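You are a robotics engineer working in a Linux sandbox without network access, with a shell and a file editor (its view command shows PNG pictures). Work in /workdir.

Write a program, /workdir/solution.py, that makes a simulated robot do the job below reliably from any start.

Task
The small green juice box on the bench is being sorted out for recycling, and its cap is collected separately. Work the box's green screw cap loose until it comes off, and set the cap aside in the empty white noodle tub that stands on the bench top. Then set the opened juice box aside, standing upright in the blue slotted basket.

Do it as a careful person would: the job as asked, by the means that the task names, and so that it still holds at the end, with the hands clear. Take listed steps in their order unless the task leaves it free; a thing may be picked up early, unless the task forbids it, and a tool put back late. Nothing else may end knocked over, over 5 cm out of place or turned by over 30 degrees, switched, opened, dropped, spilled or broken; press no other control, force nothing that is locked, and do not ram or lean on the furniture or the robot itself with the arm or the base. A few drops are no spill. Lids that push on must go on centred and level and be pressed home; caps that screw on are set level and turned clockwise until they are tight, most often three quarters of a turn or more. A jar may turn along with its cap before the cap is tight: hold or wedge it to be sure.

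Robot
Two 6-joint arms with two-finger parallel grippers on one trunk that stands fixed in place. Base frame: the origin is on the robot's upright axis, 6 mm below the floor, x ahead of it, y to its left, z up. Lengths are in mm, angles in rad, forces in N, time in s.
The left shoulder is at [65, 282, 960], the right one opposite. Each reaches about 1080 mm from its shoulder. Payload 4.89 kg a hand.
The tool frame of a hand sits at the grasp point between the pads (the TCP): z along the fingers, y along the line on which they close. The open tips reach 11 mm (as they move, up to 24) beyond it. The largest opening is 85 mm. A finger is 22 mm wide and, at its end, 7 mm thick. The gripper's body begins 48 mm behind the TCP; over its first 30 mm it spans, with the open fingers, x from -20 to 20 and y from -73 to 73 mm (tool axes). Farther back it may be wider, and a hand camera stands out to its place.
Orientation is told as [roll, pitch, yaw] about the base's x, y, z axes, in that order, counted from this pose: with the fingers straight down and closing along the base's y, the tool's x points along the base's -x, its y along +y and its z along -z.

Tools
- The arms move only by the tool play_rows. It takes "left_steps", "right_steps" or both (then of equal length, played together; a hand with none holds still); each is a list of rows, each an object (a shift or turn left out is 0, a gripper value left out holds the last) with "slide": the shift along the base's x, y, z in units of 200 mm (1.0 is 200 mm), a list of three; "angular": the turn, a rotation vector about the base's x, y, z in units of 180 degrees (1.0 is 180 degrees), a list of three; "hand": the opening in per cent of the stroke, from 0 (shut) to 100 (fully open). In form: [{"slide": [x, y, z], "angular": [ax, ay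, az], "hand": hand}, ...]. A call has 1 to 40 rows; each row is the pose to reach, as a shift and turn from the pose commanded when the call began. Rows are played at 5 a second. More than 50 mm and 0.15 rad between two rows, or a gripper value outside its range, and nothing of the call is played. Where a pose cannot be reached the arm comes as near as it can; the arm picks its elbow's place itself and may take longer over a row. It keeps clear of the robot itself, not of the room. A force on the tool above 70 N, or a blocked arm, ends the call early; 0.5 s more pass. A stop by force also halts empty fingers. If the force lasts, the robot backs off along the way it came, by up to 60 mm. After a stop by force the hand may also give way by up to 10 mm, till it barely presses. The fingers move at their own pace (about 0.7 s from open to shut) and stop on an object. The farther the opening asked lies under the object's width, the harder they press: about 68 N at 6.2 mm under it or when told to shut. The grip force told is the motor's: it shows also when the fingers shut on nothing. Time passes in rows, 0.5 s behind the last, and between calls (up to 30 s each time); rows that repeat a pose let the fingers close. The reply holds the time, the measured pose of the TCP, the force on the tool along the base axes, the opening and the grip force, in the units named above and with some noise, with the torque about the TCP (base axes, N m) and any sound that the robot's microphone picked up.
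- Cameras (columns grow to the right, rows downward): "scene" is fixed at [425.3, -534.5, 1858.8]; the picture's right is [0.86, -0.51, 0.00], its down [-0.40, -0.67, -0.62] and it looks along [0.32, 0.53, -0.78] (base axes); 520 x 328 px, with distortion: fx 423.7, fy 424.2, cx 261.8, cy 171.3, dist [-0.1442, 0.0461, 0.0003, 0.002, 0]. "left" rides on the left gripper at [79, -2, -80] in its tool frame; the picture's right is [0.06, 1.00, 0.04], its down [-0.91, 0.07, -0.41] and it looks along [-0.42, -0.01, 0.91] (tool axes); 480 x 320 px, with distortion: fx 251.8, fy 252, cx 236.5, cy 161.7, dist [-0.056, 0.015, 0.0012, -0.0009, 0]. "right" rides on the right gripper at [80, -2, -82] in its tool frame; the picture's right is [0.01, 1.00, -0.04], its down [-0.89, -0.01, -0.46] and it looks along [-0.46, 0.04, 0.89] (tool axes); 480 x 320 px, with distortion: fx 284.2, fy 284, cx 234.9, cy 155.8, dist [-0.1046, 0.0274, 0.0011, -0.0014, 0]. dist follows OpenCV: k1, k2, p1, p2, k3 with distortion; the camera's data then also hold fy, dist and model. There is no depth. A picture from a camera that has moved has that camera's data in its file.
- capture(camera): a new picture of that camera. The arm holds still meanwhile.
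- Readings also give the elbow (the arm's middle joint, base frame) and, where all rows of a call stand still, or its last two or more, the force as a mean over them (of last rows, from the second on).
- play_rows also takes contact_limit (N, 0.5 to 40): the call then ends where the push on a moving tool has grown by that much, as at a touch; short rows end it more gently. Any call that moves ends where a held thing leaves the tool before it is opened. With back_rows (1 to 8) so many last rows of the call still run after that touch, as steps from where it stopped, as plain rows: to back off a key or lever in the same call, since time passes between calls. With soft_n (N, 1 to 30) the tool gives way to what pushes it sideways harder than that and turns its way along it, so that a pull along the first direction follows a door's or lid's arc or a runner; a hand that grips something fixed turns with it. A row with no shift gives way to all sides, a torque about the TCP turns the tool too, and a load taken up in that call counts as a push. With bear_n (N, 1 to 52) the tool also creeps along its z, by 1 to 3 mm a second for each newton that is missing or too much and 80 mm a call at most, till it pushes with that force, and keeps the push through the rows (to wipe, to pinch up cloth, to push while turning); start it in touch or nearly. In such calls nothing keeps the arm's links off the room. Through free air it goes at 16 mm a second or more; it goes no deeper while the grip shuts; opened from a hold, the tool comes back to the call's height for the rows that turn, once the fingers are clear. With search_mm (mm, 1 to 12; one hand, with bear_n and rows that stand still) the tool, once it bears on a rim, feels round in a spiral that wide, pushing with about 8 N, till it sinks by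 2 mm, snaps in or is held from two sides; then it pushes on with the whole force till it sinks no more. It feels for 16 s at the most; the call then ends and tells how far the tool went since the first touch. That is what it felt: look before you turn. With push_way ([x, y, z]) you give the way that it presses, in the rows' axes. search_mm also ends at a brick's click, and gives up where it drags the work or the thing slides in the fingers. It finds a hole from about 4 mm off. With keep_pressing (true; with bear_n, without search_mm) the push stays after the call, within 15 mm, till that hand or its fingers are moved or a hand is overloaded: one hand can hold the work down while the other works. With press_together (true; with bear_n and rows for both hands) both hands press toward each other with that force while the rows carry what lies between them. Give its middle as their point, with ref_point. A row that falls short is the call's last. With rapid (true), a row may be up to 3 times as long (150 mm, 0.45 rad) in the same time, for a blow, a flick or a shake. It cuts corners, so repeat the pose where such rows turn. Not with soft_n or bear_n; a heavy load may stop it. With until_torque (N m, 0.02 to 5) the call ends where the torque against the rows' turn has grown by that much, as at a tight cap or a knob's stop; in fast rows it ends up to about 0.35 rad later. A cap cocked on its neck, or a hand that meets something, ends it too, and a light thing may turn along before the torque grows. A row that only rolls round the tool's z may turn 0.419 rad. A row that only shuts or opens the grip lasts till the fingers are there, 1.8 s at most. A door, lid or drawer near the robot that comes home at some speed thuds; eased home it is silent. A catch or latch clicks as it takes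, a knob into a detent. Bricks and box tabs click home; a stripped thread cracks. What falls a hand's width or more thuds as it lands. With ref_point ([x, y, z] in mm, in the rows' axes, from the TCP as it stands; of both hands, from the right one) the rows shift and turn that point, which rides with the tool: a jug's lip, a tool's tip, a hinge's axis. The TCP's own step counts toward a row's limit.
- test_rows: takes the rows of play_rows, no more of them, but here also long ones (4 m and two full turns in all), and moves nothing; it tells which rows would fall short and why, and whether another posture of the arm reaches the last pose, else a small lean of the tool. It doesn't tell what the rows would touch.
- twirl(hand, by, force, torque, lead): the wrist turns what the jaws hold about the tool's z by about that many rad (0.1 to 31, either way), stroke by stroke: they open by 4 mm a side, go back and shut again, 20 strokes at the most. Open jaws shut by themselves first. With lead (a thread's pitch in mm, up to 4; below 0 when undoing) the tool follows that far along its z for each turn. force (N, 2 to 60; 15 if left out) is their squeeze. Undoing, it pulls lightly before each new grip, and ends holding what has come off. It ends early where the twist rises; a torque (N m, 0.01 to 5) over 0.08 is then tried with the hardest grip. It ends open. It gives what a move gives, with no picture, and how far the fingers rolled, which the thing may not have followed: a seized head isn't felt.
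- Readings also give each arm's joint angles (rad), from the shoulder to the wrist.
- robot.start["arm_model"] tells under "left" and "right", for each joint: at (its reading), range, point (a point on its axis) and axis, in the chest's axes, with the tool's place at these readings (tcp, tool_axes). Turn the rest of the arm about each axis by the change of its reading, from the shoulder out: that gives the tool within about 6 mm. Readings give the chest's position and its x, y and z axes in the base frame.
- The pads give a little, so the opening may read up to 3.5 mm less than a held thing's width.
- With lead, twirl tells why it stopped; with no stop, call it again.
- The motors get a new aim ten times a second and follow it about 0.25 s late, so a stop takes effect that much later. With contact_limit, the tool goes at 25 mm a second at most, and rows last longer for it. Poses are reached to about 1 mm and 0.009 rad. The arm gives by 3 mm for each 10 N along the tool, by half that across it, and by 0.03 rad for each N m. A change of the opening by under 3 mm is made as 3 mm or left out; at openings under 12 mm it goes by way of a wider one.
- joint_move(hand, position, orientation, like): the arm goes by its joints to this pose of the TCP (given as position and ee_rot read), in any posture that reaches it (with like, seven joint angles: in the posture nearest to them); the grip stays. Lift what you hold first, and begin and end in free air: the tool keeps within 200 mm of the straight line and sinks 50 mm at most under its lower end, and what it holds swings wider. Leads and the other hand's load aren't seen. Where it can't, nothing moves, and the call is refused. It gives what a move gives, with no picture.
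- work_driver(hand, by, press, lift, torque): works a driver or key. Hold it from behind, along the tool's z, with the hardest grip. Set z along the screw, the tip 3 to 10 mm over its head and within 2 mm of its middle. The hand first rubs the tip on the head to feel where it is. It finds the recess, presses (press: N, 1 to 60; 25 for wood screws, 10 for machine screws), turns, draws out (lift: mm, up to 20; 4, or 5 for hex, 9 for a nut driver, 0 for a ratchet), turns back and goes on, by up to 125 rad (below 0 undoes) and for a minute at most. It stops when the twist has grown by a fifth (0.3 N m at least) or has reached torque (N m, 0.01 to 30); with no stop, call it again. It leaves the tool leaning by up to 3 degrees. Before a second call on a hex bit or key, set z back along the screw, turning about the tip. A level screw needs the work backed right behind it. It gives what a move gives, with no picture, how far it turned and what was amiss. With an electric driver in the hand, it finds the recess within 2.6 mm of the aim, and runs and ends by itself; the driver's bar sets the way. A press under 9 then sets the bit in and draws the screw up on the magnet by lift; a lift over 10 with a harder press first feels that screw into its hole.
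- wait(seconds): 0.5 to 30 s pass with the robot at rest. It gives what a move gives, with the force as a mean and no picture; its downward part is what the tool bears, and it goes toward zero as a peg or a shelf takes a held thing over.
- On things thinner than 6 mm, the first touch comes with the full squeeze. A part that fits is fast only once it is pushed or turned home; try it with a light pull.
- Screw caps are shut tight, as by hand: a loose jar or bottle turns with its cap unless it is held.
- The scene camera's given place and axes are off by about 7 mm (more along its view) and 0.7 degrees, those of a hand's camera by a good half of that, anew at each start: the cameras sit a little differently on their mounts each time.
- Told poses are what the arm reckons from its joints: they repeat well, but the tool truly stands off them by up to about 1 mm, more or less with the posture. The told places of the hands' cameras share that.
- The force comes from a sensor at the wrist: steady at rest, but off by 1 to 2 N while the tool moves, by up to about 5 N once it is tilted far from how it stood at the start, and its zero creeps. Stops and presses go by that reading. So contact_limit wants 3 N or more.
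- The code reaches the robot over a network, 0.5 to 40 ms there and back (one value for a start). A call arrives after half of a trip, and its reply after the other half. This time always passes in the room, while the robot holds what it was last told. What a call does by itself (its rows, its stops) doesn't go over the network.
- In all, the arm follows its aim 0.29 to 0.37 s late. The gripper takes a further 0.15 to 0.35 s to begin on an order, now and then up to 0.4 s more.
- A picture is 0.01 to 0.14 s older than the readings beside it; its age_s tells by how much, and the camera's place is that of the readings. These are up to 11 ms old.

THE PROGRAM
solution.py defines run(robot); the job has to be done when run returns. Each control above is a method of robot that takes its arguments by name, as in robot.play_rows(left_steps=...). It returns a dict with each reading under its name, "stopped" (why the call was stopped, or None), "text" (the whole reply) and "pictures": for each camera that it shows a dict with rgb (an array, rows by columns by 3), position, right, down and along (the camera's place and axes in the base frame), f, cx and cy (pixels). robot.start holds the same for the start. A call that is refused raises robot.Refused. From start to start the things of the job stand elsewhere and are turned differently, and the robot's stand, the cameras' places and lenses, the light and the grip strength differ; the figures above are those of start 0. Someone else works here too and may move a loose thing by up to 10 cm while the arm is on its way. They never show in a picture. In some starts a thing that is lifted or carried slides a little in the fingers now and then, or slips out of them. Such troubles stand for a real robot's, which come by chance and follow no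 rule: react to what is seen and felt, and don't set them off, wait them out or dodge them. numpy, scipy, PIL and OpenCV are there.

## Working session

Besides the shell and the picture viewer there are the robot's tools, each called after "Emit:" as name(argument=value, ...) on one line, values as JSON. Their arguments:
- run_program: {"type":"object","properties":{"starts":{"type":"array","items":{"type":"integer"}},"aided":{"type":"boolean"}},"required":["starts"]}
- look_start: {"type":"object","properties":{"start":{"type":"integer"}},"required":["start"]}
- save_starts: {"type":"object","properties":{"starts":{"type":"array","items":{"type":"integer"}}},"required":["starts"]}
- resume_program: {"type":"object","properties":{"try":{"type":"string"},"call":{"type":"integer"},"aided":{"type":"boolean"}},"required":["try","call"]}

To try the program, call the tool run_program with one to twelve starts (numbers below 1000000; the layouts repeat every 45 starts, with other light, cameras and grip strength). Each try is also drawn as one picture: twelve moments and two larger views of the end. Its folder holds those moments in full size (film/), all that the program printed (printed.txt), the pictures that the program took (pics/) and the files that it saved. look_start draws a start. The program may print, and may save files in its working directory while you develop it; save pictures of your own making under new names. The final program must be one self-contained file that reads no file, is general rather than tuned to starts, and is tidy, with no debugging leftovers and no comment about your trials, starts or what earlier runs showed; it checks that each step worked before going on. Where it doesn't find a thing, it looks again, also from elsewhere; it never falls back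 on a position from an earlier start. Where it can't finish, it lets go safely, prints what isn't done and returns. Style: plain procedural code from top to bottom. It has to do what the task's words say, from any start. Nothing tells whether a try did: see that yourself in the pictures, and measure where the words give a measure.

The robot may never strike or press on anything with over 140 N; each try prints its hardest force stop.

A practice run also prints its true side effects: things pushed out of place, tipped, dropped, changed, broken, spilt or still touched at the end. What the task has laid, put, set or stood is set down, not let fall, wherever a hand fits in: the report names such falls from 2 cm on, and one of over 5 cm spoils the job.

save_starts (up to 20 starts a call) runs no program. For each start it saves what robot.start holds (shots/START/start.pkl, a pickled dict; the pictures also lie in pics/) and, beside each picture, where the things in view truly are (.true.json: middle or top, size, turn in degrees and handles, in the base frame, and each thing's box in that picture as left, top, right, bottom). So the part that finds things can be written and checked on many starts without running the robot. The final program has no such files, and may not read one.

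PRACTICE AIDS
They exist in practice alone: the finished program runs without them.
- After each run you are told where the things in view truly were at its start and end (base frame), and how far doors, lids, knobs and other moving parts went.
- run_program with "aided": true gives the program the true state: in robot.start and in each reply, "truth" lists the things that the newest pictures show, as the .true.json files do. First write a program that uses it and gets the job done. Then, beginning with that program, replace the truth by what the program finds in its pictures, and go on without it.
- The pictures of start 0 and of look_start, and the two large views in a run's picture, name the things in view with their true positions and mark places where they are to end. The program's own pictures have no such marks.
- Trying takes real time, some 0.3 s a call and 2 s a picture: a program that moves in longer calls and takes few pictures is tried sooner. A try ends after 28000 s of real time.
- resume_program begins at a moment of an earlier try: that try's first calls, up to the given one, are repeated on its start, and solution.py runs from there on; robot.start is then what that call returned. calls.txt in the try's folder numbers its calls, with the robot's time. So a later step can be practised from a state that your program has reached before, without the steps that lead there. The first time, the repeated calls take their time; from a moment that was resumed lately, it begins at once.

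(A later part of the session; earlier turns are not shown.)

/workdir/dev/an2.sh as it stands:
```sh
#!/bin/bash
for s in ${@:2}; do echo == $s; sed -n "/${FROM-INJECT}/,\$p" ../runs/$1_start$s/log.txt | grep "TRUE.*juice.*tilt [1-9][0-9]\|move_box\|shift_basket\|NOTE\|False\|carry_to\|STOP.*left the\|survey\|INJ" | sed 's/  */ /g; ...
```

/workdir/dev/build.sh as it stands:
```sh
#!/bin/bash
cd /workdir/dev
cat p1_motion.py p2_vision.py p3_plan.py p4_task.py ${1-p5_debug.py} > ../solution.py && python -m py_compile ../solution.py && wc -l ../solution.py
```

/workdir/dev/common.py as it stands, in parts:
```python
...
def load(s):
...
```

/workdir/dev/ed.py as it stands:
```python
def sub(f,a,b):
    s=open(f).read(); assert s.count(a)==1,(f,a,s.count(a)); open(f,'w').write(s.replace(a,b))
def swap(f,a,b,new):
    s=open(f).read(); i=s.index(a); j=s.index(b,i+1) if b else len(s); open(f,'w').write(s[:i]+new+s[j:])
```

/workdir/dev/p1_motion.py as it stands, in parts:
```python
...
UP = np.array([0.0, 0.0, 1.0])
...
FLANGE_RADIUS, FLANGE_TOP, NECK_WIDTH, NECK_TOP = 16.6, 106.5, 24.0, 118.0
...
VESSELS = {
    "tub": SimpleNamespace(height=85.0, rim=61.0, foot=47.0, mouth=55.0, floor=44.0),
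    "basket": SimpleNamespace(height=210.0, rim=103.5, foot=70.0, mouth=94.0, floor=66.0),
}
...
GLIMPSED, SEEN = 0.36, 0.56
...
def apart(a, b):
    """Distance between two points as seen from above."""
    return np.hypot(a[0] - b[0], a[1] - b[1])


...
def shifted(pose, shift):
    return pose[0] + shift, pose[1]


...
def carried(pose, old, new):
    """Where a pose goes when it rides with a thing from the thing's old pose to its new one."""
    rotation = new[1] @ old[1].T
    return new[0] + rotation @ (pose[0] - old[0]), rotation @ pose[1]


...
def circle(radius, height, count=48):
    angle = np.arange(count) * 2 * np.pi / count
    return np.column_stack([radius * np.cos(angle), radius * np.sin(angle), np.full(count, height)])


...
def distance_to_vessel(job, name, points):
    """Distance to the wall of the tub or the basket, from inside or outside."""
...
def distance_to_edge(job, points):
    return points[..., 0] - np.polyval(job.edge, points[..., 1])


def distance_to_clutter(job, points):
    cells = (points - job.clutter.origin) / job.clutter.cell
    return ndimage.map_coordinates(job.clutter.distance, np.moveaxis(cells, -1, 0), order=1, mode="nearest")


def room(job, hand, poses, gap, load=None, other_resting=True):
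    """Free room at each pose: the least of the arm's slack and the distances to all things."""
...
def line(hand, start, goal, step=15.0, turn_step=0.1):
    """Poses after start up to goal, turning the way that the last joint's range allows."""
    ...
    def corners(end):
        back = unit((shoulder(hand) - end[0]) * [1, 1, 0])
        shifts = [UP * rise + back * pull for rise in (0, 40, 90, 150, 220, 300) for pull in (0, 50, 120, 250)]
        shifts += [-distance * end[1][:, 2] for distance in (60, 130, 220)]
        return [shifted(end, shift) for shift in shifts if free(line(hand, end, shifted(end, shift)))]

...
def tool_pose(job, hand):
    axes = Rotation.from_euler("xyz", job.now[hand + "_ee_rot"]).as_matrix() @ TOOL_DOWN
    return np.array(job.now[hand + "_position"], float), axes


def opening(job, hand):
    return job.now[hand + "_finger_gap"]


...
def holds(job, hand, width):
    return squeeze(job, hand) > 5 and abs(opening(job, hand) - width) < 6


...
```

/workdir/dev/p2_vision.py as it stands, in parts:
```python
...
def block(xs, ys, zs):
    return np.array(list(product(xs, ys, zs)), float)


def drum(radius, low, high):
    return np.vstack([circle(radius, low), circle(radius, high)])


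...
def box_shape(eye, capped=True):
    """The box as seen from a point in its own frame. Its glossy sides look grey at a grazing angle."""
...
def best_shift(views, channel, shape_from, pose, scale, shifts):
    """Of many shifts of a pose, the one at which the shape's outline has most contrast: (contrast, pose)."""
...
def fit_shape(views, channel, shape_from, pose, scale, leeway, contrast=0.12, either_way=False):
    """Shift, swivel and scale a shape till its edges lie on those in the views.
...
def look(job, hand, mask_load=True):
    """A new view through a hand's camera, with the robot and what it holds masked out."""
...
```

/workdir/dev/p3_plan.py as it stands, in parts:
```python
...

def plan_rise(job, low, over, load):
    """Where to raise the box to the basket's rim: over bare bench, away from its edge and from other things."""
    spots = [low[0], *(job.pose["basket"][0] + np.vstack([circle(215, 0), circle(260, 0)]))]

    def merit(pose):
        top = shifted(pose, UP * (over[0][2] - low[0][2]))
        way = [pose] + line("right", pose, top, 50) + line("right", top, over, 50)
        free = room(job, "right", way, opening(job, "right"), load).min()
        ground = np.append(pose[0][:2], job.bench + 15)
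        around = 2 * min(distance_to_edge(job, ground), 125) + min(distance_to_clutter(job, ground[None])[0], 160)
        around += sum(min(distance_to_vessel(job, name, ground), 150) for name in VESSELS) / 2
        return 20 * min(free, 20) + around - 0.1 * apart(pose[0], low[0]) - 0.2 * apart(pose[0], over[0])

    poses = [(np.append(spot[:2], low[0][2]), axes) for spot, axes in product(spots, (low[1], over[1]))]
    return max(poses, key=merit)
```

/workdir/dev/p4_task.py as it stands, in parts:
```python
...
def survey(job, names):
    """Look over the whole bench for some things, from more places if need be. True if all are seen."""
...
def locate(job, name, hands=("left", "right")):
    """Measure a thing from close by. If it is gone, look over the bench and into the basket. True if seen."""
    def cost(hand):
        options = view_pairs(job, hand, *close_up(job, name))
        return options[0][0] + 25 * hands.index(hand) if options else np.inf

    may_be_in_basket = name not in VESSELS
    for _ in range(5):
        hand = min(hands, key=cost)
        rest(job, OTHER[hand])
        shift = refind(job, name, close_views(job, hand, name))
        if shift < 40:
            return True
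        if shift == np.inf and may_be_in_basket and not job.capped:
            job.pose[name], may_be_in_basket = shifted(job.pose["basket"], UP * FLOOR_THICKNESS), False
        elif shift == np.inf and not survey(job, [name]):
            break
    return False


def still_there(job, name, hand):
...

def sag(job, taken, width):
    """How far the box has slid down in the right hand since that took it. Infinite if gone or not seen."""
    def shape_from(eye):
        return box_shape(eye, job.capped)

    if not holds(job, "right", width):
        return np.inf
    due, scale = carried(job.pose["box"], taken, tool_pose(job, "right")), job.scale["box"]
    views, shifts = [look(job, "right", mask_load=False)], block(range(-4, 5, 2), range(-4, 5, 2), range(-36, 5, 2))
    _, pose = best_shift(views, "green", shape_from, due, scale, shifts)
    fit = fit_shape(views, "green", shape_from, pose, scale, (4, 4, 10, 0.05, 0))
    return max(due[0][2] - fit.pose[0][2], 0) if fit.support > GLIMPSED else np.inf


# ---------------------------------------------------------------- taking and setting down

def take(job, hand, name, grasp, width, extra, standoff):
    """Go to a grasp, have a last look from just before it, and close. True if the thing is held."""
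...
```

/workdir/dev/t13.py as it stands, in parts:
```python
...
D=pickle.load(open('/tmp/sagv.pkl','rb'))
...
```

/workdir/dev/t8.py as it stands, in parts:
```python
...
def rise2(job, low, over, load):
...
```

```bash
cd /workdir/dev && cat p2_vision.py
```

```text
# ---------------------------------------------------------------- pictures

def project(view, points):
    """Pixels of points. Those far outside the field of view land outside the picture."""
    local = (points - view.eye) @ view.axes
    depth = np.maximum(local[..., 2], 1e-3)
    x, y = np.clip(local[..., 0] / depth, -3, 3), np.clip(local[..., 1] / depth, -3, 3)
    k1, k2, p1, p2, k3 = view.dist
    r2 = np.minimum(x * x + y * y, 2.5)
    gain = 1 + r2 * (k1 + r2 * (k2 + r2 * k3))
    return view.centre + view.focal * np.stack([x * gain + 2 * p1 * x * y + p2 * (r2 + 2 * x * x),
                                                y * gain + 2 * p2 * x * y + p1 * (r2 + 2 * y * y)], axis=-1)


def sample(image, pixels):
    return ndimage.map_coordinates(image.astype(np.float32, copy=False), [pixels[..., 1], pixels[..., 0]], order=1)


def ramp(value, low, high):
    return np.clip((value - low) / (high - low), 0, 1)


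def read_picture(picture, grey=None):
    """A picture's camera, and maps of brightness and of the job's colours against the grey bench.

    grey is about the tint that this camera gives the bench. Without it, the commonest tint is taken.
    """
    logs = np.log(cv2.GaussianBlur(picture["rgb"].astype(np.float32), (0, 0), 0.7) + 8)
    light = logs.mean(axis=2)
    tint = logs[..., 1:2] - logs[..., ::2]
    greys, spreads = tint[light > np.percentile(light, 40)], (0.1, 0.06)
    if grey is None:
        grey, spreads = np.median(greys, axis=0), (0.2, *spreads)
    for spread in spreads:
        near = np.linalg.norm(greys - grey, axis=1) < spread
        grey = np.median(greys[near], axis=0) if near.any() else grey
    over_red, over_blue = np.moveaxis(tint - grey, -1, 0)
    return SimpleNamespace(
        eye=np.array(picture["position"], float), dist=picture["dist"], grey=grey,
        axes=np.column_stack([picture["right"], picture["down"], picture["along"]]),
        focal=np.array([picture["f"], picture["fy"]]), centre=np.array([picture["cx"], picture["cy"]]),
        seen=np.ones(light.shape, np.float32), light=light, colour=np.hypot(over_red, over_blue),
        green=ramp(np.minimum(np.minimum(over_red, 1.5 * over_blue), 2.2 * over_red - over_blue), 0.05, 0.6),
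        blue=ramp(np.minimum(over_red - over_blue, 0.1 - 2.5 * over_blue), 0.15, 0.5), red=ramp(-over_red, 0.12, 0.4))


def hide(view, centres, radii):
    """Mark the part of a picture that balls cover as not seen."""
    depths = (centres - view.eye) @ view.axes[:, 2]
    for pixel, depth, radius in zip(project(view, centres), depths, radii):
        if depth > radius + 3:
            cv2.circle(view.seen, tuple(int(v) for v in pixel), int(1.3 * view.focal[0] * radius / depth + 3), 0, -1)


def past_basket(view):
    """A copy of a view in which what the blue basket covers counts as not seen."""
    return SimpleNamespace(**{**vars(view), "seen": view.seen * (disc_mean(view.blue, 3) < 0.45)})


def into_basket(job, view):
    """A copy of a view in which only what shows through the basket's mouth counts as seen."""
    mouth = job.pose["basket"][0] + circle(RIM_RADIUS - RIM_WIDTH / 2, VESSELS["basket"].height)
    shown = cv2.fillConvexPoly(np.zeros_like(view.seen), cv2.convexHull(project(view, mouth).astype(np.int32)), 1)
    return SimpleNamespace(**{**vars(view), "seen": view.seen * shown})


# ---------------------------------------------------------------- fitting outlines
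# A shape is a list of convex parts (corners, shade), drawn in order. The shade is 1 where the map
# that is fitted is high, 0 where it is low like the background, and None where it can be either.

def block(xs, ys, zs):
    return np.array(list(product(xs, ys, zs)), float)


def drum(radius, low, high):
    return np.vstack([circle(radius, low), circle(radius, high)])


def finger_shape(_eye):
    """The pads of the fully open hand, in the tool frame."""
    pad = block((-9.4, 9.4), (42.5, 49), (-26, 11))
    pad[:, 1] -= 0.5 * (pad[:, 2] < 0)
    parts = [(pad, 1), (block((9.4,), (48.5, 58), (-26, 9.5)), None), (block((-15, 15), (36, 58), (-34, -22)), None)]
    return [(corners * [1, s, 1], shade) for s in (-1, 1) for corners, shade in parts]


def tub_shape(_eye):
    return [(circle(VESSELS["tub"].rim, VESSELS["tub"].height), 1)]


def basket_shape(_eye):
    size = VESSELS["basket"]
    return [(np.vstack([circle(size.foot, 2), circle(size.mouth, size.height - 10)]), 1),
            (drum(size.rim, size.height - 9, size.height - 3), 1)]


def box_shape(eye, capped=True):
    """The box as seen from a point in its own frame. Its glossy sides look grey at a grazing angle."""
    x, y, top = BOX_LENGTH / 2, BOX_EDGE_WIDTH / 2, BOX_SHOULDER
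    sight = unit(eye - UP * top / 2)
    body = [(block((-x, x), (s * y,), (0, top)), 1 if s * sight[1] > 0.55 else None)
            for s in (-1, 1) if s * sight[1] > 0.35]
    body += [(block((s * x,), (-y, y), (0, top)), None) for s in (-1, 1) if s * sight[0] > 0.35]
    cap, neck = drum(CAP_WIDTH / 2 - 0.6, CAP_BOTTOM - 0.6, CAP_TOP - 2.3), drum(NECK_WIDTH / 2, FLANGE_TOP, NECK_TOP)
    spout = [(circle(FLANGE_RADIUS, FLANGE_TOP), 0), (cap, 1) if capped else (neck, None)]
    if eye[2] > top:
        return body + [(block((-x, x), (-y, y), (top,)), 1)] + spout
    return spout + body + [(block((-x, x), (-y, y), (0,)), None)] * bool(eye[2] < 0)


def spout_shape(_eye):
    """The bare spout from above: a white ring round a dark hole."""
    return [(circle(FLANGE_RADIUS, FLANGE_TOP), 1), (circle(NECK_WIDTH / 2 - 3, NECK_TOP), 0)]


def front_shape(_eye):
    """The box's broad face: green, with a red apple near the foot."""
    y = BOX_WIDTH / 2
    ends = [(block((-23, 23), (-y, y - 1), (z,)), None) for z in (0, BOX_SHOULDER)]
    return ends + [(block((-21.5, 21.5), (y - 1,), (0, BOX_SHOULDER)), 1), (circle(17, y)[:, [0, 2, 1]] + UP * 27, 0)]


def label_shape(_eye):
    """The box's narrow face: a white label, with a green ear folded over its top."""
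    x = BOX_LENGTH / 2 - 1
    return [(block((x,), (-14.5, 14.5), (3, 96.5)), 1), (np.array([[x, -16, 107], [x, 16, 107], [x, 0, 90]]), 0)]


def cap_shape(_eye):
    return [(drum(CAP_WIDTH / 2 - 0.6, 0.5, CAP_TOP - CAP_BOTTOM - 1.5), 1)]


def outline(view, shape, pose, scale):
    """Points on a shape's visible edges, in its own frame, and the normals along which the map falls."""
    hulls, edges = [], []
    for corners, _ in shape:
        pixels = project(view, pose[0] + scale * corners @ pose[1].T)
        order = cv2.convexHull(pixels.astype(np.float32), returnPoints=False)[:, 0]
        ring, loop = pixels[np.append(order, order[0])], corners[np.append(order, order[0])]
        sides = np.diff(ring, axis=0)
        normals = unit(sides[:, ::-1] * [1, -1])
        along = np.append(0, np.cumsum(np.linalg.norm(sides, axis=1)))
        marks = np.arange(1, along[-1], max(2, along[-1] / 150))
        hulls.append((normals, (normals * ring[:-1]).sum(1)))
        edges.append((np.column_stack([np.interp(marks, along, c) for c in loop.T]),
                      normals[np.searchsorted(along, marks) - 1]))
    points, falls = [np.empty((0, 3))], [np.empty((0, 2))]
    for index, ((_, shade), (local, normals)) in enumerate(zip(shape, edges)):
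        if shade is None:
            continue
        outside = project(view, pose[0] + scale * local @ pose[1].T) + normals
        keep, behind = sample(view.seen, outside) > 0.99, np.zeros(len(local))
        for other, (hull_normals, limits) in enumerate(hulls):
            depth = (outside @ hull_normals.T - limits).max(axis=1)
            if other > index:
                keep &= depth > 2
            elif other < index:
                behind[depth < 0] = shade if shape[other][1] is None else shape[other][1]
        keep &= behind != shade
        points.append(local[keep])
        falls.append(normals[keep] * (1 if shade else -1))
    return np.vstack(points), np.vstack(falls)


def best_shift(views, channel, shape_from, pose, scale, shifts):
    """Of many shifts of a pose, the one at which the shape's outline has most contrast: (contrast, pose)."""
    total, count = np.zeros(len(shifts)), 20
    for view in views:
        local, normals = outline(view, shape_from((view.eye - pose[0]) @ pose[1] / scale), pose, scale)
        pixels, image = project(view, pose[0] + shifts[:, None] + scale * local @ pose[1].T), getattr(view, channel)
        total += np.clip(sample(image, pixels - 2 * normals) - sample(image, pixels + 2 * normals), -0.5, 0.5).sum(1)
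        count += len(local)
    return total.max() / count, shifted(pose, shifts[total.argmax()])


def find_edges(image, pixels, normals, reach, contrast, either_way):
    """Along each normal: the offset of the clearest edge near by, and whether there is one."""
    steps = np.arange(-reach - 1, reach + 1.1, 0.5)
    profile = sample(image, pixels[:, None] + steps[:, None] * normals[:, None])
    fall, steps = profile[:, :-4] - profile[:, 4:], steps[2:-2]
    fall = abs(fall) if either_way else np.maximum(fall, 0)
    best = np.argmax(np.sqrt(fall) * (1 - 0.5 * (steps / reach) ** 2), axis=1)
    peak = fall[np.arange(len(best)), best]
    weight = np.maximum(fall - 0.6 * peak[:, None], 0) * (abs(steps - steps[best, None]) <= 1.5) + 1e-9
    return (weight * steps).sum(1) / weight.sum(1), peak > contrast


def fit_shape(views, channel, shape_from, pose, scale, leeway, contrast=0.12, either_way=False):
    """Shift, swivel and scale a shape till its edges lie on those in the views.

    leeway tells by how much x, y, z, yaw (rad) and scale may be off. Returns the pose, the scale,
    the share of the outline that lies on an edge, and how many points of the outline were in view.
    """
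    def placed(change):
        return (pose[0] + change[:3], turn(UP * change[3]) @ pose[1]), scale + change[4]

    def pixels(view, local, change):
        (place, axes), size = placed(change)
        return project(view, place + size * local @ axes.T)

    def misses(change):
        return np.concatenate([((pixels(view, local, change) - found) * normals).sum(1)
                               for view, local, normals, found in matches])

    leeway, change, count = np.maximum(leeway, 1e-6), np.zeros(5), 0
    for reach in (6, 3.5, 2.5):
        matches, count = [], 0
        for view in views:
            now, size = placed(change)
            local, normals = outline(view, shape_from((view.eye - now[0]) @ now[1] / size), now, size)
            at = pixels(view, local, change)
            offsets, good = find_edges(getattr(view, channel), at, normals, reach, contrast, either_way)
            matches.append((view, local[good], normals[good], (at + offsets[:, None] * normals)[good]))
            count += len(local)
        for _ in range(4):
            miss = misses(change)
            slope = np.column_stack([misses(change + step) - miss for step in np.diag(leeway) * 0.01]) / 0.01
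            weight = 1 / (1 + (miss / (0.25 * reach)) ** 2) / 4
            change -= leeway * np.linalg.solve(slope.T @ (weight[:, None] * slope) + np.eye(5),
                                               slope.T @ (weight * miss) + change / leeway)
    return SimpleNamespace(pose=placed(change)[0], scale=placed(change)[1], count=count,
                           support=np.sum(1 - ramp(abs(misses(change)), 0.5, 2)) / max(count, 1))


def fit_near(views, channel, shape_from, poses, scale, span, leeway):
    """Fit a shape, starting from the one of several poses that looks best after a shift within span."""
    shifts = block(np.arange(-span, span + 1, 2.5), np.arange(-span, span + 1, 2.5), (0,))
    trials = [best_shift(views, channel, shape_from, pose, scale, shifts) for pose in poses]
    return fit_shape(views, channel, shape_from, max(trials, key=lambda trial: trial[0])[1], scale, leeway)


def fit_standing_box(job, views, foot, leeway):
    def shape_from(eye):
        return box_shape(eye, job.capped)

    poses, scale = [(foot, yawed(yaw)) for yaw in range(-90, 90, 10)], job.scale["box"]
    fit = fit_near(views, "green", shape_from, poses, scale, 15, leeway)
    crosswise = fit_near(views, "green", shape_from, [(fit.pose[0], yawed(90) @ fit.pose[1])], scale, 7.5, leeway)
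    return fit if fit.support > crosswise.support else crosswise


def fit_lying_box(job, views, area, leeway):
    """Fits of a box that lies on either kind of face, tried at each red apple and each green ear."""
    fits, scale = [], job.scale["box"]
    for colour, mark, radius, channel, shape_from, axes in (
            ("red", (0, BOX_WIDTH / 2, 27), 13, "green", front_shape, turn([np.pi / 2, 0, 0])),
            ("green", (BOX_LENGTH / 2, 0, 103), 7, "light", label_shape, turn([0, -np.pi / 2, 0]))):
        mark = scale * axes @ mark
        for guess in patch_guesses(views, colour, area, 2 * mark[2], radius):
            poses = [(guess + UP * 2 * mark[2] - yawed(yaw) @ mark, yawed(yaw) @ axes) for yaw in range(0, 360, 5)]
            fits.append(fit_near(views, channel, shape_from, poses, scale, 12.5, leeway))
    return fits


def fit_tub(job, views, foot, leeway):
    """The tub's rim may be lighter or darker than the bench, and the edge of its floor runs close by."""
    fits = [fit_shape(views, "light", tub_shape, (foot + shift, np.eye(3)), job.scale["tub"], leeway, 0.03, True)
            for shift in circle(4, 0, 4)]
    return max(fits, key=lambda fit: fit.support)


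# ---------------------------------------------------------------- searching the bench from above

def bench_grid(area, cell):
    """Points that cover a level rectangle, given by its two corners."""
    low, high = area
    x, y = np.meshgrid(np.arange(low[0], high[0], cell), np.arange(low[1], high[1], cell), indexing="ij")
    return np.stack([x, y, np.full(x.shape, low[2])], axis=-1).astype(float)


def disc_mean(image, radius):
    size = 2 * int(radius) + 1
    disc = cv2.getStructuringElement(cv2.MORPH_ELLIPSE, (size, size)).astype(np.float32)
    return cv2.filter2D(image.astype(np.float32), -1, disc / disc.sum())


def peaks(score, grid, least, spacing, count):
    """The grid points of the highest separate peaks of a score."""
    score, found = score.copy(), []
    while len(found) < count and score.max() > least:
        found.append(grid[np.unravel_index(score.argmax(), score.shape)])
        score[np.linalg.norm(grid - found[-1], axis=-1) < spacing] = -np.inf
    return found


def basket_guesses(views, area):
    """Places where both the foot and the mouth of a basket would look blue."""
    grid, size = bench_grid(area, 5), VESSELS["basket"]
    blue, seen = 0, 0.3
    for view, (height, radius) in product(views, ((0, size.foot), (size.height, size.rim))):
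        pixels, body = project(view, grid + UP * height), ndimage.binary_fill_holes(disc_mean(view.blue, 3) > 0.15)
        blue = blue + disc_mean(sample(body * view.seen, pixels), radius / 5)
        seen = seen + disc_mean(sample(view.seen, pixels), radius / 5)
    return peaks(blue / seen, grid, 0.3, 100, 2)


def tub_guesses(job, views, area):
    """Places where edges at the height of the tub's rim form a ring of its size, with no colour inside."""
    cell, size, scale = 2.5, VESSELS["tub"], job.scale["tub"]
    grid, offsets = bench_grid(area, cell), bench_grid(((-75, -75, 0), (76, 76, 0)), cell) @ [1, 1j, 0]
    ring = np.exp(-0.5 * ((abs(offsets) - size.rim * scale) / 2) ** 2)
    kernel = ring / ring.sum() * np.exp(2j * np.angle(offsets))
    total, weight = 0, 0.4
    for view in views:
        pixels = project(view, grid + UP * size.height * scale)
        seen = ndimage.minimum_filter(sample(view.seen, pixels), 3)
        along_x, along_y = np.gradient(sample(view.light, pixels))
        edges = seen * (along_x + 1j * along_y) ** 2 / (along_x ** 2 + along_y ** 2 + 0.025 ** 2)
        score = sum(cv2.filter2D(part(edges).copy(), -1, part(kernel).copy()) for part in (np.real, np.imag))
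        coloured = disc_mean(seen * (sample(view.colour, pixels) > 0.2), size.floor / cell)
        total = total + ndimage.gaussian_filter(ndimage.maximum_filter(score, 3), 0.7) - 0.4 * coloured
        weight = weight + cv2.filter2D(seen, -1, abs(kernel))
    return peaks(total / weight, grid, 0.25, 40, 4)


def patch_guesses(views, colour, area, height, radius):
    """Places where the views agree on a small patch of a colour at a height."""
    grid = bench_grid(area, 3)
    least, count = 1, 0
    for view in views:
        pixels = project(view, grid + UP * height)
        seen = disc_mean(sample(view.seen, pixels), radius / 3) > 0.8
        least = np.minimum(least, np.where(seen, disc_mean(sample(getattr(view, colour), pixels), radius / 3), 1))
        count = count + seen
    least = least * np.minimum(count / min(len(views), 2), 1) ** 0.5
    return peaks(least - disc_mean(least, radius), grid, 0.1, 2 * radius, 5)


def find_thing(job, name, views, area, leeway, inside=False):
    """Fits of a thing in a rectangle, inside or outside the basket; the likeliest first."""
    def fit_round(channel, shape_from, guesses, span):
        return [fit_near(views, channel, shape_from, [(foot, np.eye(3))], job.scale[name], span, leeway)
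                for foot in guesses]

    def merit(fit):
        return fit.support * fit.count / (fit.count + 30)

    if name not in VESSELS:
        views = [into_basket(job, view) if inside else past_basket(view) for view in views]
    middle = np.mean(area, axis=0)
    if name == "basket":
        fits = fit_round("blue", basket_shape, basket_guesses(views, area) + [middle], 40)
    elif name == "tub":
        fits = [fit_tub(job, views, foot, leeway) for foot in tub_guesses(job, views, area)]
    elif name == "cap":
        fits = fit_round("green", cap_shape, patch_guesses(views, "green", area, 8, 10), 10)
    else:
        feet = patch_guesses(views, "green", area, FLANGE_TOP * job.scale["box"], 20)
        fits = [fit_standing_box(job, views, foot, leeway) for foot in feet + [middle]]
        if max(map(merit, fits)) < SEEN + 0.1:
            fits += fit_lying_box(job, views, area, leeway)
    return sorted((fit for fit in fits if fit.count > 20 and fit.support > GLIMPSED), key=merit, reverse=True)


def find_front_edge(job, views):
    """The bench's front edge as (slope, x at y = 0)."""
    grid = bench_grid(((520, -120, job.bench), (820, 520, job.bench)), 2.5)
    total, weight = 0, 0.5
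    for view in views:
        pixels = project(view, grid)
        seen = ndimage.minimum_filter(sample(view.seen, pixels), 5)
        steps = sum(abs(np.gradient(sample(image, pixels), axis=0)) for image in (view.light, view.colour))
        total, weight = total + seen * ndimage.maximum_filter1d(ramp(steps, 0.02, 0.08), 3, axis=0), weight + seen
    lines = block(np.arange(-0.3, 0.3, 0.005), np.arange(530, 810, 2.5), (0,))
    rows = (lines[:, :1] * grid[0, :, 1] + lines[:, 1:2] - grid[0, 0, 0]) / 2.5
    columns = np.broadcast_to(np.arange(grid.shape[1]), rows.shape)
    return lines[ndimage.map_coordinates(total / weight, [rows, columns], order=1).mean(1).argmax(), :2]


def map_clutter(job, views):
    """Signed distances to whatever else stands on the bench: what no view sees the bare bench through."""
    cell, origin, layers = 10.0, np.array([560.0, -400.0, job.bench + 5]), 25
    cells = origin + cell * np.moveaxis(np.indices((70, 120, 42)), 0, -1)
    known = [job.pose[name][0] + np.vstack([circle(size.foot + 22, 0), circle(size.rim + 8, size.height)])
             for name, size in VESSELS.items()]
    foot, axes = job.pose["box"]
    known.append(foot + block((-36, 36), (-32, 32), (-3, 125)) @ axes.T)
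    bare, covered = 0, 0
    for view in views:
        seen = view.seen.copy()
        for corners in known:
            cv2.fillConvexPoly(seen, cv2.convexHull(project(view, corners).astype(np.int32)), 0)
        smooth = cv2.GaussianBlur(view.light, (0, 0), 1)
        rough = disc_mean(abs(smooth - cv2.GaussianBlur(smooth, (0, 0), 3)), 3)
        busy = (view.colour > 0.28) | (rough > 0.035) | (view.light < np.median(view.light) - 0.8)
        pixels = project(view, cells[:, :, :layers])
        seen, busy = sample(seen, pixels) > 0.9, sample(ndimage.binary_closing(busy, iterations=2), pixels) > 0.5
        bare, covered = bare + (seen & ~busy), covered + (seen & busy)
    solid = np.zeros(cells.shape[:3], bool)
    solid[:, :, :layers] = (bare == 0) & (covered >= 2)
    solid &= (distance_to_edge(job, cells) > 30) & (distance_to_box(job, cells) > 16)
    for layer in range(1, layers):
        below = solid[:, :, layer - 1]
        solid[:, :, layer] &= ndimage.binary_dilation(below) if layer % 2 else below
    solid[-1, :, 0] = True
    distance = ndimage.distance_transform_edt(~solid) - ndimage.distance_transform_edt(solid)
    return SimpleNamespace(origin=origin, cell=cell, distance=cell * (distance - 0.4 * np.sign(distance)))


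# ---------------------------------------------------------------- the hand cameras

def calibrate(job, hand, views):
    """Note a hand camera's colour cast, and find where it truly sits from how it sees the open fingers."""
    job.grey[hand] = np.median([view.grey for view in views], axis=0)
    place, axes = views[0].tool
    own = SimpleNamespace(**{**vars(views[0]), "eye": job.mount[hand][0], "axes": axes.T @ views[0].axes})
    own.dark = -np.mean([np.exp(view.light - np.median(view.light)) for view in views], axis=0)
    own.seen = np.ones_like(own.dark)
    steps = np.arange(-15, 15.1, 1.25)
    _, pose = best_shift([own], "dark", finger_shape, (np.zeros(3), np.eye(3)), 1, block(steps, steps, steps[::2]))
    fit = fit_shape([own], "dark", finger_shape, pose, 1, (5, 5, 5, 0, 0), contrast=0.1)
    job.mount[hand] = own.eye - fit.pose[0] * (fit.support > 0.6), own.axes[:, 2]
    for view in views:
        view.eye = view.tool[0] + view.tool[1] @ job.mount[hand][0]


def look(job, hand, mask_load=True):
    """A new view through a hand's camera, with the robot and what it holds masked out."""
    view = read_picture(job.robot.capture(camera=hand)["pictures"][hand], job.grey.get(hand))
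    place, axes = view.tool = tool_pose(job, hand)
    view.eye = place + axes @ job.mount[hand][0]
    balls, load = hand_balls(opening(job, hand)), job.load[hand]
    balls = np.vstack([balls[balls[:, 0] < 40]] + [load] * (mask_load and load is not None))
    hide(view, place + balls[:, :3] @ axes.T, balls[:, 3])
    centres, radii = other_arm(job, hand)
    hide(view, centres[radii > 30], radii[radii > 30])
    return view
```

```bash
cd /workdir/dev && cat t13.py; echo ------; cat t14.py; echo ------; cat t8.py; echo -----; cat ed.py; echo ----; cat p5_debug.py
```

```text
from rv import *
import re,os
from multiprocessing import Pool
if not os.path.exists('/tmp/sagv.pkl'):
    D=[]
    for d in sorted(glob.glob('/workdir/runs/0[23]*/views.pkl')):
        r=d.split('/')[-2]; L=open(d.replace('views.pkl','log.txt')).read(); V=None
        for m in re.finditer(r' sag <\[(.*?)\] az(-?\d+) ln(\d+).*?> ([\d.]+) -> ([\d.]+|inf)\n\s*TRUE v(\d+) juice box \[(.*?)\].*tilt (\d+)',L):
            if V is None:
                V=loadrun(r)['V']; grey=np.median([read_picture(v).grey for v in V[3:6]],axis=0)
            i=int(m[6]); v=V[i]; taken=(np.array(m[1].split(),float),pointing(int(m[2]),int(m[3]),180)); v['grey']=grey
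            before=[true(w,'juice box') for w in V[:i] if true(w,'juice box') and w['gap']>80][-1]['centre'][2]
            D.append((r,i,v,taken,v['tool'][0][2]-taken[0][2]-(eval(m[7])[2]-before)))
    pickle.dump(D,open('/tmp/sagv.pkl','wb'))
D=pickle.load(open('/tmp/sagv.pkl','rb'))
def flange(_e): return [(circle(FLANGE_RADIUS,FLANGE_TOP),1),(drum(NECK_WIDTH/2,FLANGE_TOP,NECK_TOP),1)]
def flange2(_e): return [(circle(FLANGE_RADIUS,FLANGE_TOP),1),(drum(NECK_WIDTH/2,FLANGE_TOP,NECK_TOP),None)]
def one(d):
    r,i,v,taken,t=d; w=view_of(v); due=carried(v['pose']['box'],taken,v['tool']); s=v['scale']['box']; out=[]
    w.white=w.light-w.green; w.pale=-w.green
    shifts=block(range(-4,5,2),range(-4,5,2),range(-36,5,2))
    for ch,sh in (('green',lambda e:box_shape(e,False)),('light',flange),('white',flange),('white',flange2),('pale',flange2)):
        _,p=best_shift([w],ch,sh,due,s,shifts); f=fit_shape([w],ch,sh,p,s,(4,4,10,.05*(ch=='green'),0))
        out.append((due[0][2]-f.pose[0][2]-t,f.support,f.count))
    return out
if __name__=='__main__':
    with Pool(2) as p: A=np.array(p.map(one,D))
    T=np.array([d[-1] for d in D])
    for k in range(A.shape[1]):
        print(k,np.percentile(A[:,k,0],[0,1,10,50,90,99,100]),'big',np.percentile(A[T>12,k,0],[0,50,100]),'sup',np.percentile(A[:,k,1],[0,5,50]),'n',A[:,k,2].min())
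    pickle.dump(A,open('/tmp/sagA.pkl','wb'))
------
from t13 import *
A=pickle.load(open('/tmp/sagA.pkl','rb')); ims=[]
idx=list(np.argsort(A[:,1,0])[:5])+list(np.argsort(-A[:,1,0])[:5])+[i for i,d in enumerate(D) if d[-1]>27][:10]
for j in idx:
    r,i,v,taken,t=D[j]; w=view_of(v); due=carried(v['pose']['box'],taken,v['tool']); s=v['scale']['box']
    _,p=best_shift([w],'light',flange,due,s,block(range(-4,5,2),range(-4,5,2),range(-36,5,2))); f=fit_shape([w],'light',flange,p,s,(4,4,10,0,0))
    loc,_=outline(w,flange(0),f.pose,s); px=project(w,f.pose[0]+s*loc@f.pose[1].T)
    im=zoom((w.rgb*(.6+.4*w.seen[...,None])).astype(np.uint8),px,project(w,due[0]+UP*95),1.6,(240,220))
    ims.append(label(im,f'{t:.0f} g{A[j,0,0]:+.0f} f{A[j,1,0]:+.0f} s{f.support:.2f} {(f.pose[0]-due[0])[:2].round()}'))
sheet(ims,5,'../view/b.png')
------
from rv import *
import os,re
def rise2(job, low, over, load):
    spots = [low[0]] + [spot for radius in (215, 260) for spot in job.pose["basket"][0] + circle(radius, 0, 48)]
    def merit(pose):
        top = shifted(pose, UP * (over[0][2] - low[0][2]))
        way = [pose] + line("right", pose, top, 50) + line("right", top, over, 50)
        free = room(job, "right", way, opening(job, "right"), load).min()
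        ground = np.append(pose[0][:2], job.bench + 15)
        around = 2*min(distance_to_edge(job, ground), 115) + min(distance_to_clutter(job, ground[None])[0], 160)
        around += sum(min(distance_to_vessel(job, name, ground), 150) for name in VESSELS) / 2
        return 20 * min(free, 20) + around - 0.1 * apart(pose[0], low[0])- 0.1 * apart(pose[0], over[0])
    return max(((np.append(spot[:2], low[0][2]), axes) for spot, axes in product(spots, (low[1], over[1]))), key=merit)
done=set()
for d in sorted(glob.glob('/workdir/runs/0[23]*'))[::-1]:
    run=os.path.basename(d); s=int(run.split('start')[1])%45
    if s in done or not os.path.exists(d+'/views.pkl'): continue
    m=re.search(r'carry_to_basket.*\n.*sag.*\n\s*TRUE v(\d+)',open(d+'/log.txt').read())
    if not m: continue
    try: job,V=job_of(run,int(m[1]))
    except Exception: continue
    done.add(s); low=V[int(m[1])]['tool']; taken=shifted(low,-UP*30); w=V[int(m[1])]['gap']+1; job.now['right_finger_gap']=w
    over=plan_landing(job,job.pose['box'],taken,w)[1]; load=box_balls(job,taken); out=[]
    for f in (plan_rise,rise2):
        p=f(job,low,over,load)[0]; g=np.append(p[:2],job.bench+15)
        out.append(np.round([distance_to_edge(job,g),distance_to_clutter(job,g[None])[0],distance_to_vessel(job,'tub',g),distance_to_vessel(job,'basket',g),apart(p,low[0])]).astype(int))
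    print(s,*out)
-----
def sub(f,a,b):
    s=open(f).read(); assert s.count(a)==1,(f,a,s.count(a)); open(f,'w').write(s.replace(a,b))
def swap(f,a,b,new):
    s=open(f).read(); i=s.index(a); j=s.index(b,i+1) if b else len(s); open(f,'w').write(s[:i]+new+s[j:])
----


# ---- development wrappers
import pickle as _pk
np.set_printoptions(suppress=True,precision=1,linewidth=200)
_LOG=[]; _V=[]; _G={}
def _log(*a): _LOG.append(' '.join(str(x) for x in a))
def _fmt(x):
    if isinstance(x,tuple) and len(x)==2 and isinstance(x[1],np.ndarray) and x[1].shape==(3,3):
        return f"<{x[0]} az{heading(x[1][:,2]):.0f} ln{np.degrees(np.arccos(np.clip(abs(x[1][2,2]),0,1))):.0f} x{heading(x[1][:,0]):.0f}>"
    if isinstance(x,tuple): return '('+','.join(_fmt(y) for y in x)+')'
    if isinstance(x,SimpleNamespace): return f"fit{_fmt(x.pose)} s{x.scale:.3f} sup{x.support:.2f} n{x.count}" if hasattr(x,'support') else (f'v{x.id}' if hasattr(x,'id') else '')
    if isinstance(x,list): return '['+','.join(_fmt(y) for y in x[:1 if x and hasattr(x[0],'support') else 12])+']'
    if isinstance(x,np.ndarray): return str(x) if x.size<5 else 'arr'
    if isinstance(x,float): return f'{x:.1f}'
    return str(x)[:70]
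_D=[0]
def _wrap(n,extra=None,quiet=False):
    if n not in globals(): return
    f=globals()[n]
    def g(*a,**k):
        job=a[0]
        if hasattr(job,'robot') and 'job' not in _G: _G['job']=job
        i=len(_LOG); _log('  '*_D[0]+f"{job.now['time_s']:.0f}s #{_G['n']} {n}",'' if quiet else ' '.join(_fmt(x) for x in a[1:])); _D[0]+=1
        try: r=f(*a,**k)
        finally: _D[0]-=1
        _LOG[i]+=' -> '+_fmt(r)+(' '+extra(*a) if extra else ''); return r
    globals()[n]=g
def _st(job,hand,*a): return f"| at {tool_pose(job,hand)[0]} gap {opening(job,hand)} sq {squeeze(job,hand)} F {job.now[hand+'_wrist_force']}"
for _n in 'free_hands plan_basket_shift plan_pinch seize sag lower_into_basket spout_at take make_workable plan_better_place survey locate still_there locate_box take_box move_box unscrew_cap open_box stow_cap stow_box stand_up shift_basket plan_shift fetch_cap find_cap cap_in_tub carry_to_basket restore_basket lay_cap make_way find_lying_box plan_stand plan_carry drag_basket pick_up_cap'.split(): _wrap(_n)
for _n in 'approach travel close_on touch_down let_go'.split(): _wrap(_n,_st)
_wrap('twirl_off',lambda job,*a:_st(job,'left')+_st(job,'right'))
_wrap('find_thing',lambda job,n,v,*a:n+_fmt(v)+' all '+str(sorted([(round(float(f.support),2),f.count) for f in _G.get('fits',[])])[::-1][:4]),True)
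_ft=find_thing
def find_thing(*a,**k):
    _G['fits']=[]; return _ft(*a,**k)
def _rec(n):
    f=globals()[n]
    def g(*a,**k):
        r=f(*a,**k); _G.setdefault('fits',[]).append(r); return r
    globals()[n]=g
_rec('fit_near'); _rec('fit_tub')
_look=look
def look(job,hand,*a,**k):
    v=_look(job,hand,*a,**k); v.id=len(_V)-1
    _V[-1].update(grey=job.grey.get(hand),tool=v.tool,gap=opening(job,hand),seen=np.packbits(v.seen>.5),load=a[0] if a else None,pose=dict(job.pose),bench=job.bench,scale=dict(job.scale),capped=job.capped)
    return v
class _R:
    def __init__(s,r): s.r=r; s.start=r.start; s.Refused=r.Refused; _G['n']=0
    def __getattr__(s,n):
        def f(**k):
            r=getattr(s.r,n)(**k); _G['n']+=1
            if n=='capture':
                v=dict(r['pictures'][k['camera']]); v.update(camera=k['camera'],truth=r.get('truth')); _V.append(v)
                for t in r.get('truth') or []:
                    if t['name'] in ('juice box','noodle tub','lid') or t['name']=='waste basket' and t['centre'][1]<200:
                        m=f"{t['centre']} z{t.get('foot_top_z')} yaw {t.get('yaw')} tilt {t.get('tilt')}"
                        if _G.get(t['name'])!=m: _G[t['name']]=m; _log('  '*_D[0]+f'TRUE v{len(_V)-1}',t['name'],m)
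            elif r['stopped'] or n=='twirl': _log('  '*_D[0]+f"STOP #{_G['n']}",n,(r['stopped'] or '')[:110],r.get('fingers rolled',''),r['left_joint angles'][-1] if n=='twirl' else '')
            if n=='test_rows':
                if 'fall' in r['text']: _log('NOTE test',r['text'][:150])
            elif n!='capture':
                for key in r:
                    if key not in s.start and key not in ('fingers rolled','strokes','stopped','truth') and 'mean' not in key and 'allow a turn' not in key and 'stopped' not in key: _log('  '*_D[0]+f"NOTE #{_G['n']}",key,r[key])
            return r
        return f
_run=run
def run(robot):
    try: _run(_R(robot))
    except Exception:
        import traceback; _log(traceback.format_exc()); print('CRASH',traceback.format_exc()[-300:])
    finally:
        open('log.txt','w').write('\n'.join(_LOG)+'\n')
        j=_G['job']
        for v in _V:
            if 'tool' in v: v['eye']=v['tool'][0]+v['tool'][1]@j.mount[v['camera']][0]
        c=j.clutter
        _pk.dump(dict(V=_V,edge=j.edge,mount=j.mount,clutter=c and dict(origin=c.origin,cell=c.cell,distance=c.distance.astype(np.float16))),open('views.pkl','wb'))
```

```bash
cd /workdir/dev && cat > t15.py <<'E'
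from t13 import *
A=pickle.load(open('/tmp/sagA.pkl','rb')); T=np.array([d[-1] for d in D])
print(len(T))
for j in np.argsort(A[:,1,1])[:14]: print(D[j][0],D[j][1],f'T{T[j]:.0f} green {T[j]+A[j,0,0]:.0f} s{A[j,0,1]:.2f} flange {T[j]+A[j,1,0]:.0f} s{A[j,1,1]:.2f} n{A[j,1,2]}')
print()
for j in np.argsort(-T)[:40]: print(D[j][0],D[j][1],f'T{T[j]:.0f} green {T[j]+A[j,0,0]:.0f} s{A[j,0,1]:.2f} flange {T[j]+A[j,1,0]:.0f} s{A[j,1,1]:.2f} n{A[j,1,2]} gap {D[j][2]["gap"]}')
E
python t15.py; N=40 FROM=stow_box ./an2.sh 035 481 | cut -c1-170
```

```text
440
024_start16 23 T29 green 30 s0.21 flange 16 s0.25 n73.0
035_start481 34 T30 green 15 s0.50 flange -1 s0.26 n98.0
026_start4 23 T30 green 23 s0.18 flange 1 s0.31 n57.0
024_start20 22 T-1 green 2 s0.89 flange 5 s0.60 n106.0
024_start20 33 T0 green -1 s0.66 flange 7 s0.60 n104.0
024_start20 23 T-1 green 3 s0.87 flange 6 s0.60 n107.0
027_start20 24 T-0 green 1 s0.80 flange 6 s0.61 n110.0
033_start450 24 T0 green -1 s0.61 flange 4 s0.61 n106.0
027_start20 22 T-1 green 5 s0.83 flange 6 s0.62 n111.0
033_start450 23 T0 green 0 s0.57 flange 5 s0.62 n107.0
033_start450 22 T-0 green -1 s0.59 flange 5 s0.63 n108.0
035_start483 23 T0 green 2 s0.70 flange 5 s0.64 n108.0
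027_start20 23 T-0 green 2 s0.79 flange 8 s0.64 n110.0
022_start5 30 T6 green 4 s0.54 flange 8 s0.65 n107.0

033_start454 23 T32 green 33 s0.78 flange 36 s0.92 n62.0 gap 34.3
033_start455 26 T31 green 34 s0.83 flange 37 s0.86 n123.0 gap 44.0
033_start451 20 T30 green 31 s0.81 flange 32 s0.94 n58.0 gap 34.7
026_start4 23 T30 green 23 s0.18 flange 1 s0.31 n57.0 gap 34.9
035_start481 34 T30 green 15 s0.50 flange -1 s0.26 n98.0 gap 44.0
034_start469 22 T30 green 32 s0.74 flange 31 s0.94 n52.0 gap 34.7
026_start10 73 T30 green 32 s0.80 flange 35 s0.88 n66.0 gap 35.2
026_start10 26 T30 green 35 s0.76 flange 36 s0.88 n97.0 gap 44.0
033_start452 19 T30 green 29 s0.75 flange 34 s0.90 n63.0 gap 34.4
024_start16 23 T29 green 30 s0.21 flange 16 s0.25 n73.0 gap 34.4
022_start6 22 T29 green 33 s0.75 flange 36 s0.92 n97.0 gap 43.8
025_start15 19 T26 green 23 s0.69 flange 30 s0.90 n59.0 gap 34.5
026_start10 66 T24 green 27 s0.73 flange 29 s0.91 n61.0 gap 34.8
026_start10 60 T22 green 22 s0.73 flange 27 s0.89 n62.0 gap 34.8
033_start461 45 T22 green 29 s0.62 flange 27 s0.87 n76.0 gap 34.7
033_start455 19 T22 green 22 s0.73 flange 26 s0.79 n125.0 gap 44.0
025_start3 59 T20 green 21 s0.82 flange 24 s0.85 n78.0 gap 35.3
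022_start9 38 T18 green 23 s0.73 flange 24 s0.96 n63.0 gap 34.8
034_start467 32 T16 green 22 s0.76 flange 21 s0.89 n66.0 gap 34.8
026_start10 25 T13 green 14 s0.76 flange 17 s0.79 n98.0 gap 44.4
035_start476 53 T13 green 22 s0.83 flange 18 s0.85 n60.0 gap 34.6
034_start463 32 T13 green 15 s0.76 flange 20 s0.93 n53.0 gap 35.2
025_start5 84 T13 green 22 s0.66 flange 20 s0.86 n83.0 gap 34.3
020_start26 32 T12 green 17 s0.77 flange 17 s0.96 n75.0 gap 34.4
024_start4 41 T12 green 17 s0.73 flange 19 s0.91 n66.0 gap 34.9
025_start28 51 T12 green 13 s0.62 flange 16 s0.88 n70.0 gap 34.6
021_start58 39 T12 green 17 s0.64 flange 16 s0.89 n58.0 gap 33.1
025_start15 40 T9 green 16 s0.66 flange 16 s0.90 n62.0 gap 34.5
027_start4 55 T8 green 15 s0.81 flange 14 s0.94 n66.0 gap 34.9
020_start26 30 T8 green 14 s0.80 flange 12 s0.86 n65.0 gap 34.4
024_start16 48 T8 green -7 s0.70 flange 13 s0.93 n76.0 gap 34.7
024_start16 50 T8 green 7 s0.81 flange 13 s0.92 n75.0 gap 34.7
033_start452 27 T6 green 8 s0.85 flange 11 s0.89 n59.0 gap 34.8
021_start58 37 T6 green 7 s0.62 flange 9 s0.92 n58.0 gap 33.1
024_start4 39 T6 green -4 s0.65 flange 12 s0.93 n64.0 gap 35.3
022_start5 30 T6 green 4 s0.54 flange 8 s0.65 n107.0 gap 44.0
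027_start4 24 T6 green 2 s0.74 flange 11 s0.93 n67.0 gap 35.3
025_start15 38 T5 green 12 s0.73 flange 12 s0.93 n63.0 gap 34.5
025_start5 94 T5 green 8 s0.95 flange 9 s0.92 n56.0 gap 34.1
022_start5 20 T5 green 6 s0.69 flange 9 s0.72 n108.0 gap 44.0
== 481
221s #153 stow_box -> False
 261s #180 carry_to_basket 46.9 -> False
 264s #182 travel right <[ 887.1 -265.3 887.6] az60 ln22 x60> -> False | at [727.3 -12.1 899.1] gap 39.2 sq 0.1 F [-0.1, 1.2, 0.1]
 STOP #184  in row 12 (right hand): the held thing left the tool
 NOTE #185 heard thud, thud
 TRUE v35 juice box [449.0, 170.0, 23.0] z[4.0, 43.0] yaw -77.0 tilt 90
 275s #193 make_workable -> False
 275s #193 locate box (right,left) -> False
 283s #205 survey [box] -> False
357s #263 restore_basket -> False
 357s #263 shift_basket [102.4 41.3 -0. ] -> None
 395s #281 survey [basket] -> True
 419s #306 locate box (right,left) -> False
 435s #320 survey [box] -> False
```

```bash
cd /workdir/dev && cat > f1.py <<'E'
from ed import *
sub('p2_vision.py','''def front_shape(_eye):''','''def flange_shape(_eye):
    """The bare spout from the side: white on the box's green top."""
    return [(circle(FLANGE_RADIUS, FLANGE_TOP), 1), (drum(NECK_WIDTH / 2, FLANGE_TOP, NECK_TOP), 1)]


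def front_shape(_eye):''')
swap('p4_task.py','def sag(job','\n\n# ---------------------------------------------------------------- taking and','''def sag(job, taken, width):
    """How far the opened box has slid down in the right hand since that took it. Infinite if gone or askew."""
    def fitted(channel, shape_from):
        _, pose = best_shift(views, channel, shape_from, due, scale, shifts)
        return fit_shape(views, channel, shape_from, pose, scale, (4, 4, 10, 0.05, 0))

    if not holds(job, "right", width):
        return np.inf
    due, scale = carried(job.pose["box"], taken, tool_pose(job, "right")), job.scale["box"]
    views, shifts = [look(job, "right", mask_load=False)], block(range(-4, 5, 2), range(-4, 5, 2), range(-36, 5, 2))
    body, spout = fitted("green", lambda eye: box_shape(eye, capped=False)), fitted("light", flange_shape)
    return max(due[0][2] - body.pose[0][2], 0) if body.support > GLIMPSED and spout.support > 0.44 else np.inf
''')
sub('p4_task.py','''    may_be_in_basket = name not in VESSELS
''','''    last_known, may_be_in_basket = job.pose[name], name not in VESSELS
''')
sub('p4_task.py','''        elif shift == np.inf and not survey(job, [name]):
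            break
    return False
''','''        elif shift == np.inf and not survey(job, [name]):
            break
    job.pose[name] = last_known
    return False
''')
E
python f1.py && cp p3_plan.py /tmp/p3_old.py && ./build.sh && python - <<'E'
import re
s=open('/workdir/dev/t8.py').read()
i=s.index('def rise2'); j=s.index('done=set()')
s=s[:i]+'''def rise2(job, low, over, load):
    spots = [low[0], *(job.pose["basket"][0] + np.vstack([circle(215, 0), circle(260, 0)]))]
    def least_room(*corners):
        way = [pose for a, b in zip(corners, corners[1:]) for pose in line("right", a, b, 50)]
        return room(job, "right", way, opening(job, "right"), load).min()
    def merit(pose):
        top = shifted(pose, UP * (over[0][2] - low[0][2]))
        ground = np.append(pose[0][:2], job.bench + 15)
        around = 2 * min(distance_to_edge(job, ground), 125) + min(distance_to_clutter(job, ground[None])[0], 160)
        around += sum(min(distance_to_vessel(job, name, ground), 150) for name in VESSELS) / 2
        free = 20 * min(least_room(pose, pose, top, over), 20) + 5 * min(least_room(low, pose), 7)
        return free + around - 0.1 * apart(pose[0], low[0]) - 0.2 * apart(pose[0], over[0])
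    poses = [(np.append(spot[:2], low[0][2]), axes) for spot, axes in product(spots, (low[1], over[1]))]
    return max(poses, key=merit)
'''+s[j:]
s=s.replace("apart(p,low[0])])","apart(p,low[0]),p[1]-job.pose['basket'][0][1]])")
open('/workdir/dev/t8.py','w').write(s)
E
time python t8.py
```

```text
1630 ../solution.py
34 [130 179 338 143  23 186] [130 179 338 143  23 186]
33 [118 201 269 144 113 152] [118 201 269 144 113 152]
32 [116 210 243 143  44 171] [116 210 243 143  44 171]
31 [ 141  119  525  188  455 -260] [ 64 224  89 143  19 171]
30 [132 197 146 144  81 171] [132 197 146 144  81 171]
29 [121 151 352 143  14 171] [121 151 352 143  14 171]
28 [125 177 235 143 108 186] [125 177 235 143 108 186]
27 [135 171 108 144  33 186] [135 171 108 144  33 186]
26 [121 167  85 143  14 186] [121 167  85 143  14 186]
25 [163 180 279 143 151 186] [163 180 279 143 151 186]
24 [151 179 280 144 139 199] [151 179 280 144 139 199]
16 [123 189 144 144  91 152] [123 189 144 144  91 152]
23 [120 186 151 143  45 171] [120 186 151 143  45 171]
22 [120 212 345 144 105 152] [120 212 345 144 105 152]
21 [130 139 351 144 113 171] [130 139 351 144 113 171]
20 [ 237   74  501  189  439 -260] [ 63 245 128 144  68 107]
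19 [138 192 350 143 111 199] [138 192 350 143 111 199]
18 [109 178 381 144  79 152] [109 178 381 144  79 152]
17 [141 181 116 143  69 199] [141 181 116 143  69 199]
15 [126 227 314 143 140 186] [126 227 314 143 140 186]
14 [169 172 395 144  72 186] [169 172 395 144  72 186]
13 [183 148 120 126   0 196] [183 148 120 126   0 196]
12 [133 127 284 144  17 186] [133 127 284 144  17 186]
11 [126 162 125 188  87 240] [126 162 125 188  87 240]
10 [145 176 275 144 114 171] [145 176 275 144 114 171]
9 [137 201 264 144  41 199] [137 201 264 144  41 199]
8 [140 188 174 144  15 186] [140 188 174 144  15 186]
7 [119 171 204 144 121 152] [119 171 204 144 121 152]
6 [110 199 349 143  73 152] [110 199 349 143  73 152]
5 [ 99 174 380 142  47 152] [ 99 174 380 142  47 152]
4 [124 160 105 143  75 171] [124 160 105 143  75 171]
3 [113 157 272 144 146 131] [113 157 272 144 146 131]
2 [125 179 166 144  43 186] [125 179 166 144  43 186]
1 [134 116 301 144  36 186] [134 116 301 144  36 186]
0 [120 194 197 144 127 171] [120 194 197 144 127 171]
real	0m42.688s
user	0m41.751s
sys	0m0.272s
```

```bash
cd /workdir/dev && cat > f2.py <<'E'
from ed import *
swap('p3_plan.py','def plan_rise','','''def plan_rise(job, low, over, load):
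    """Where to raise the box to the basket's rim: over bare bench, away from its edge and from other things."""
    def least_room(*corners):
        way = [pose for a, b in zip(corners, corners[1:]) for pose in line("right", a, b, 50)]
        return room(job, "right", way, opening(job, "right"), load).min()

    def merit(pose):
        top, ground = shifted(pose, UP * (over[0][2] - low[0][2])), np.append(pose[0][:2], job.bench + 15)
        free = 20 * min(least_room(pose, pose, top, over), 20) + 5 * min(least_room(low, pose), 7)
        around = 2 * min(distance_to_edge(job, ground), 125) + min(distance_to_clutter(job, ground[None])[0], 160)
        around += sum(min(distance_to_vessel(job, name, ground), 150) for name in VESSELS) / 2
        return free + around - 0.1 * apart(pose[0], low[0]) - 0.2 * apart(pose[0], over[0])

    spots = [low[0], *(job.pose["basket"][0] + np.vstack([circle(215, 0), circle(260, 0)]))]
    poses = [(np.append(spot[:2], low[0][2]), axes) for spot, axes in product(spots, (low[1], over[1]))]
    return max(poses, key=merit)
''')
E
python f2.py && ./build.sh && awk 'length>120' p[1-4]*.py
```

```text
1631 ../solution.py
```

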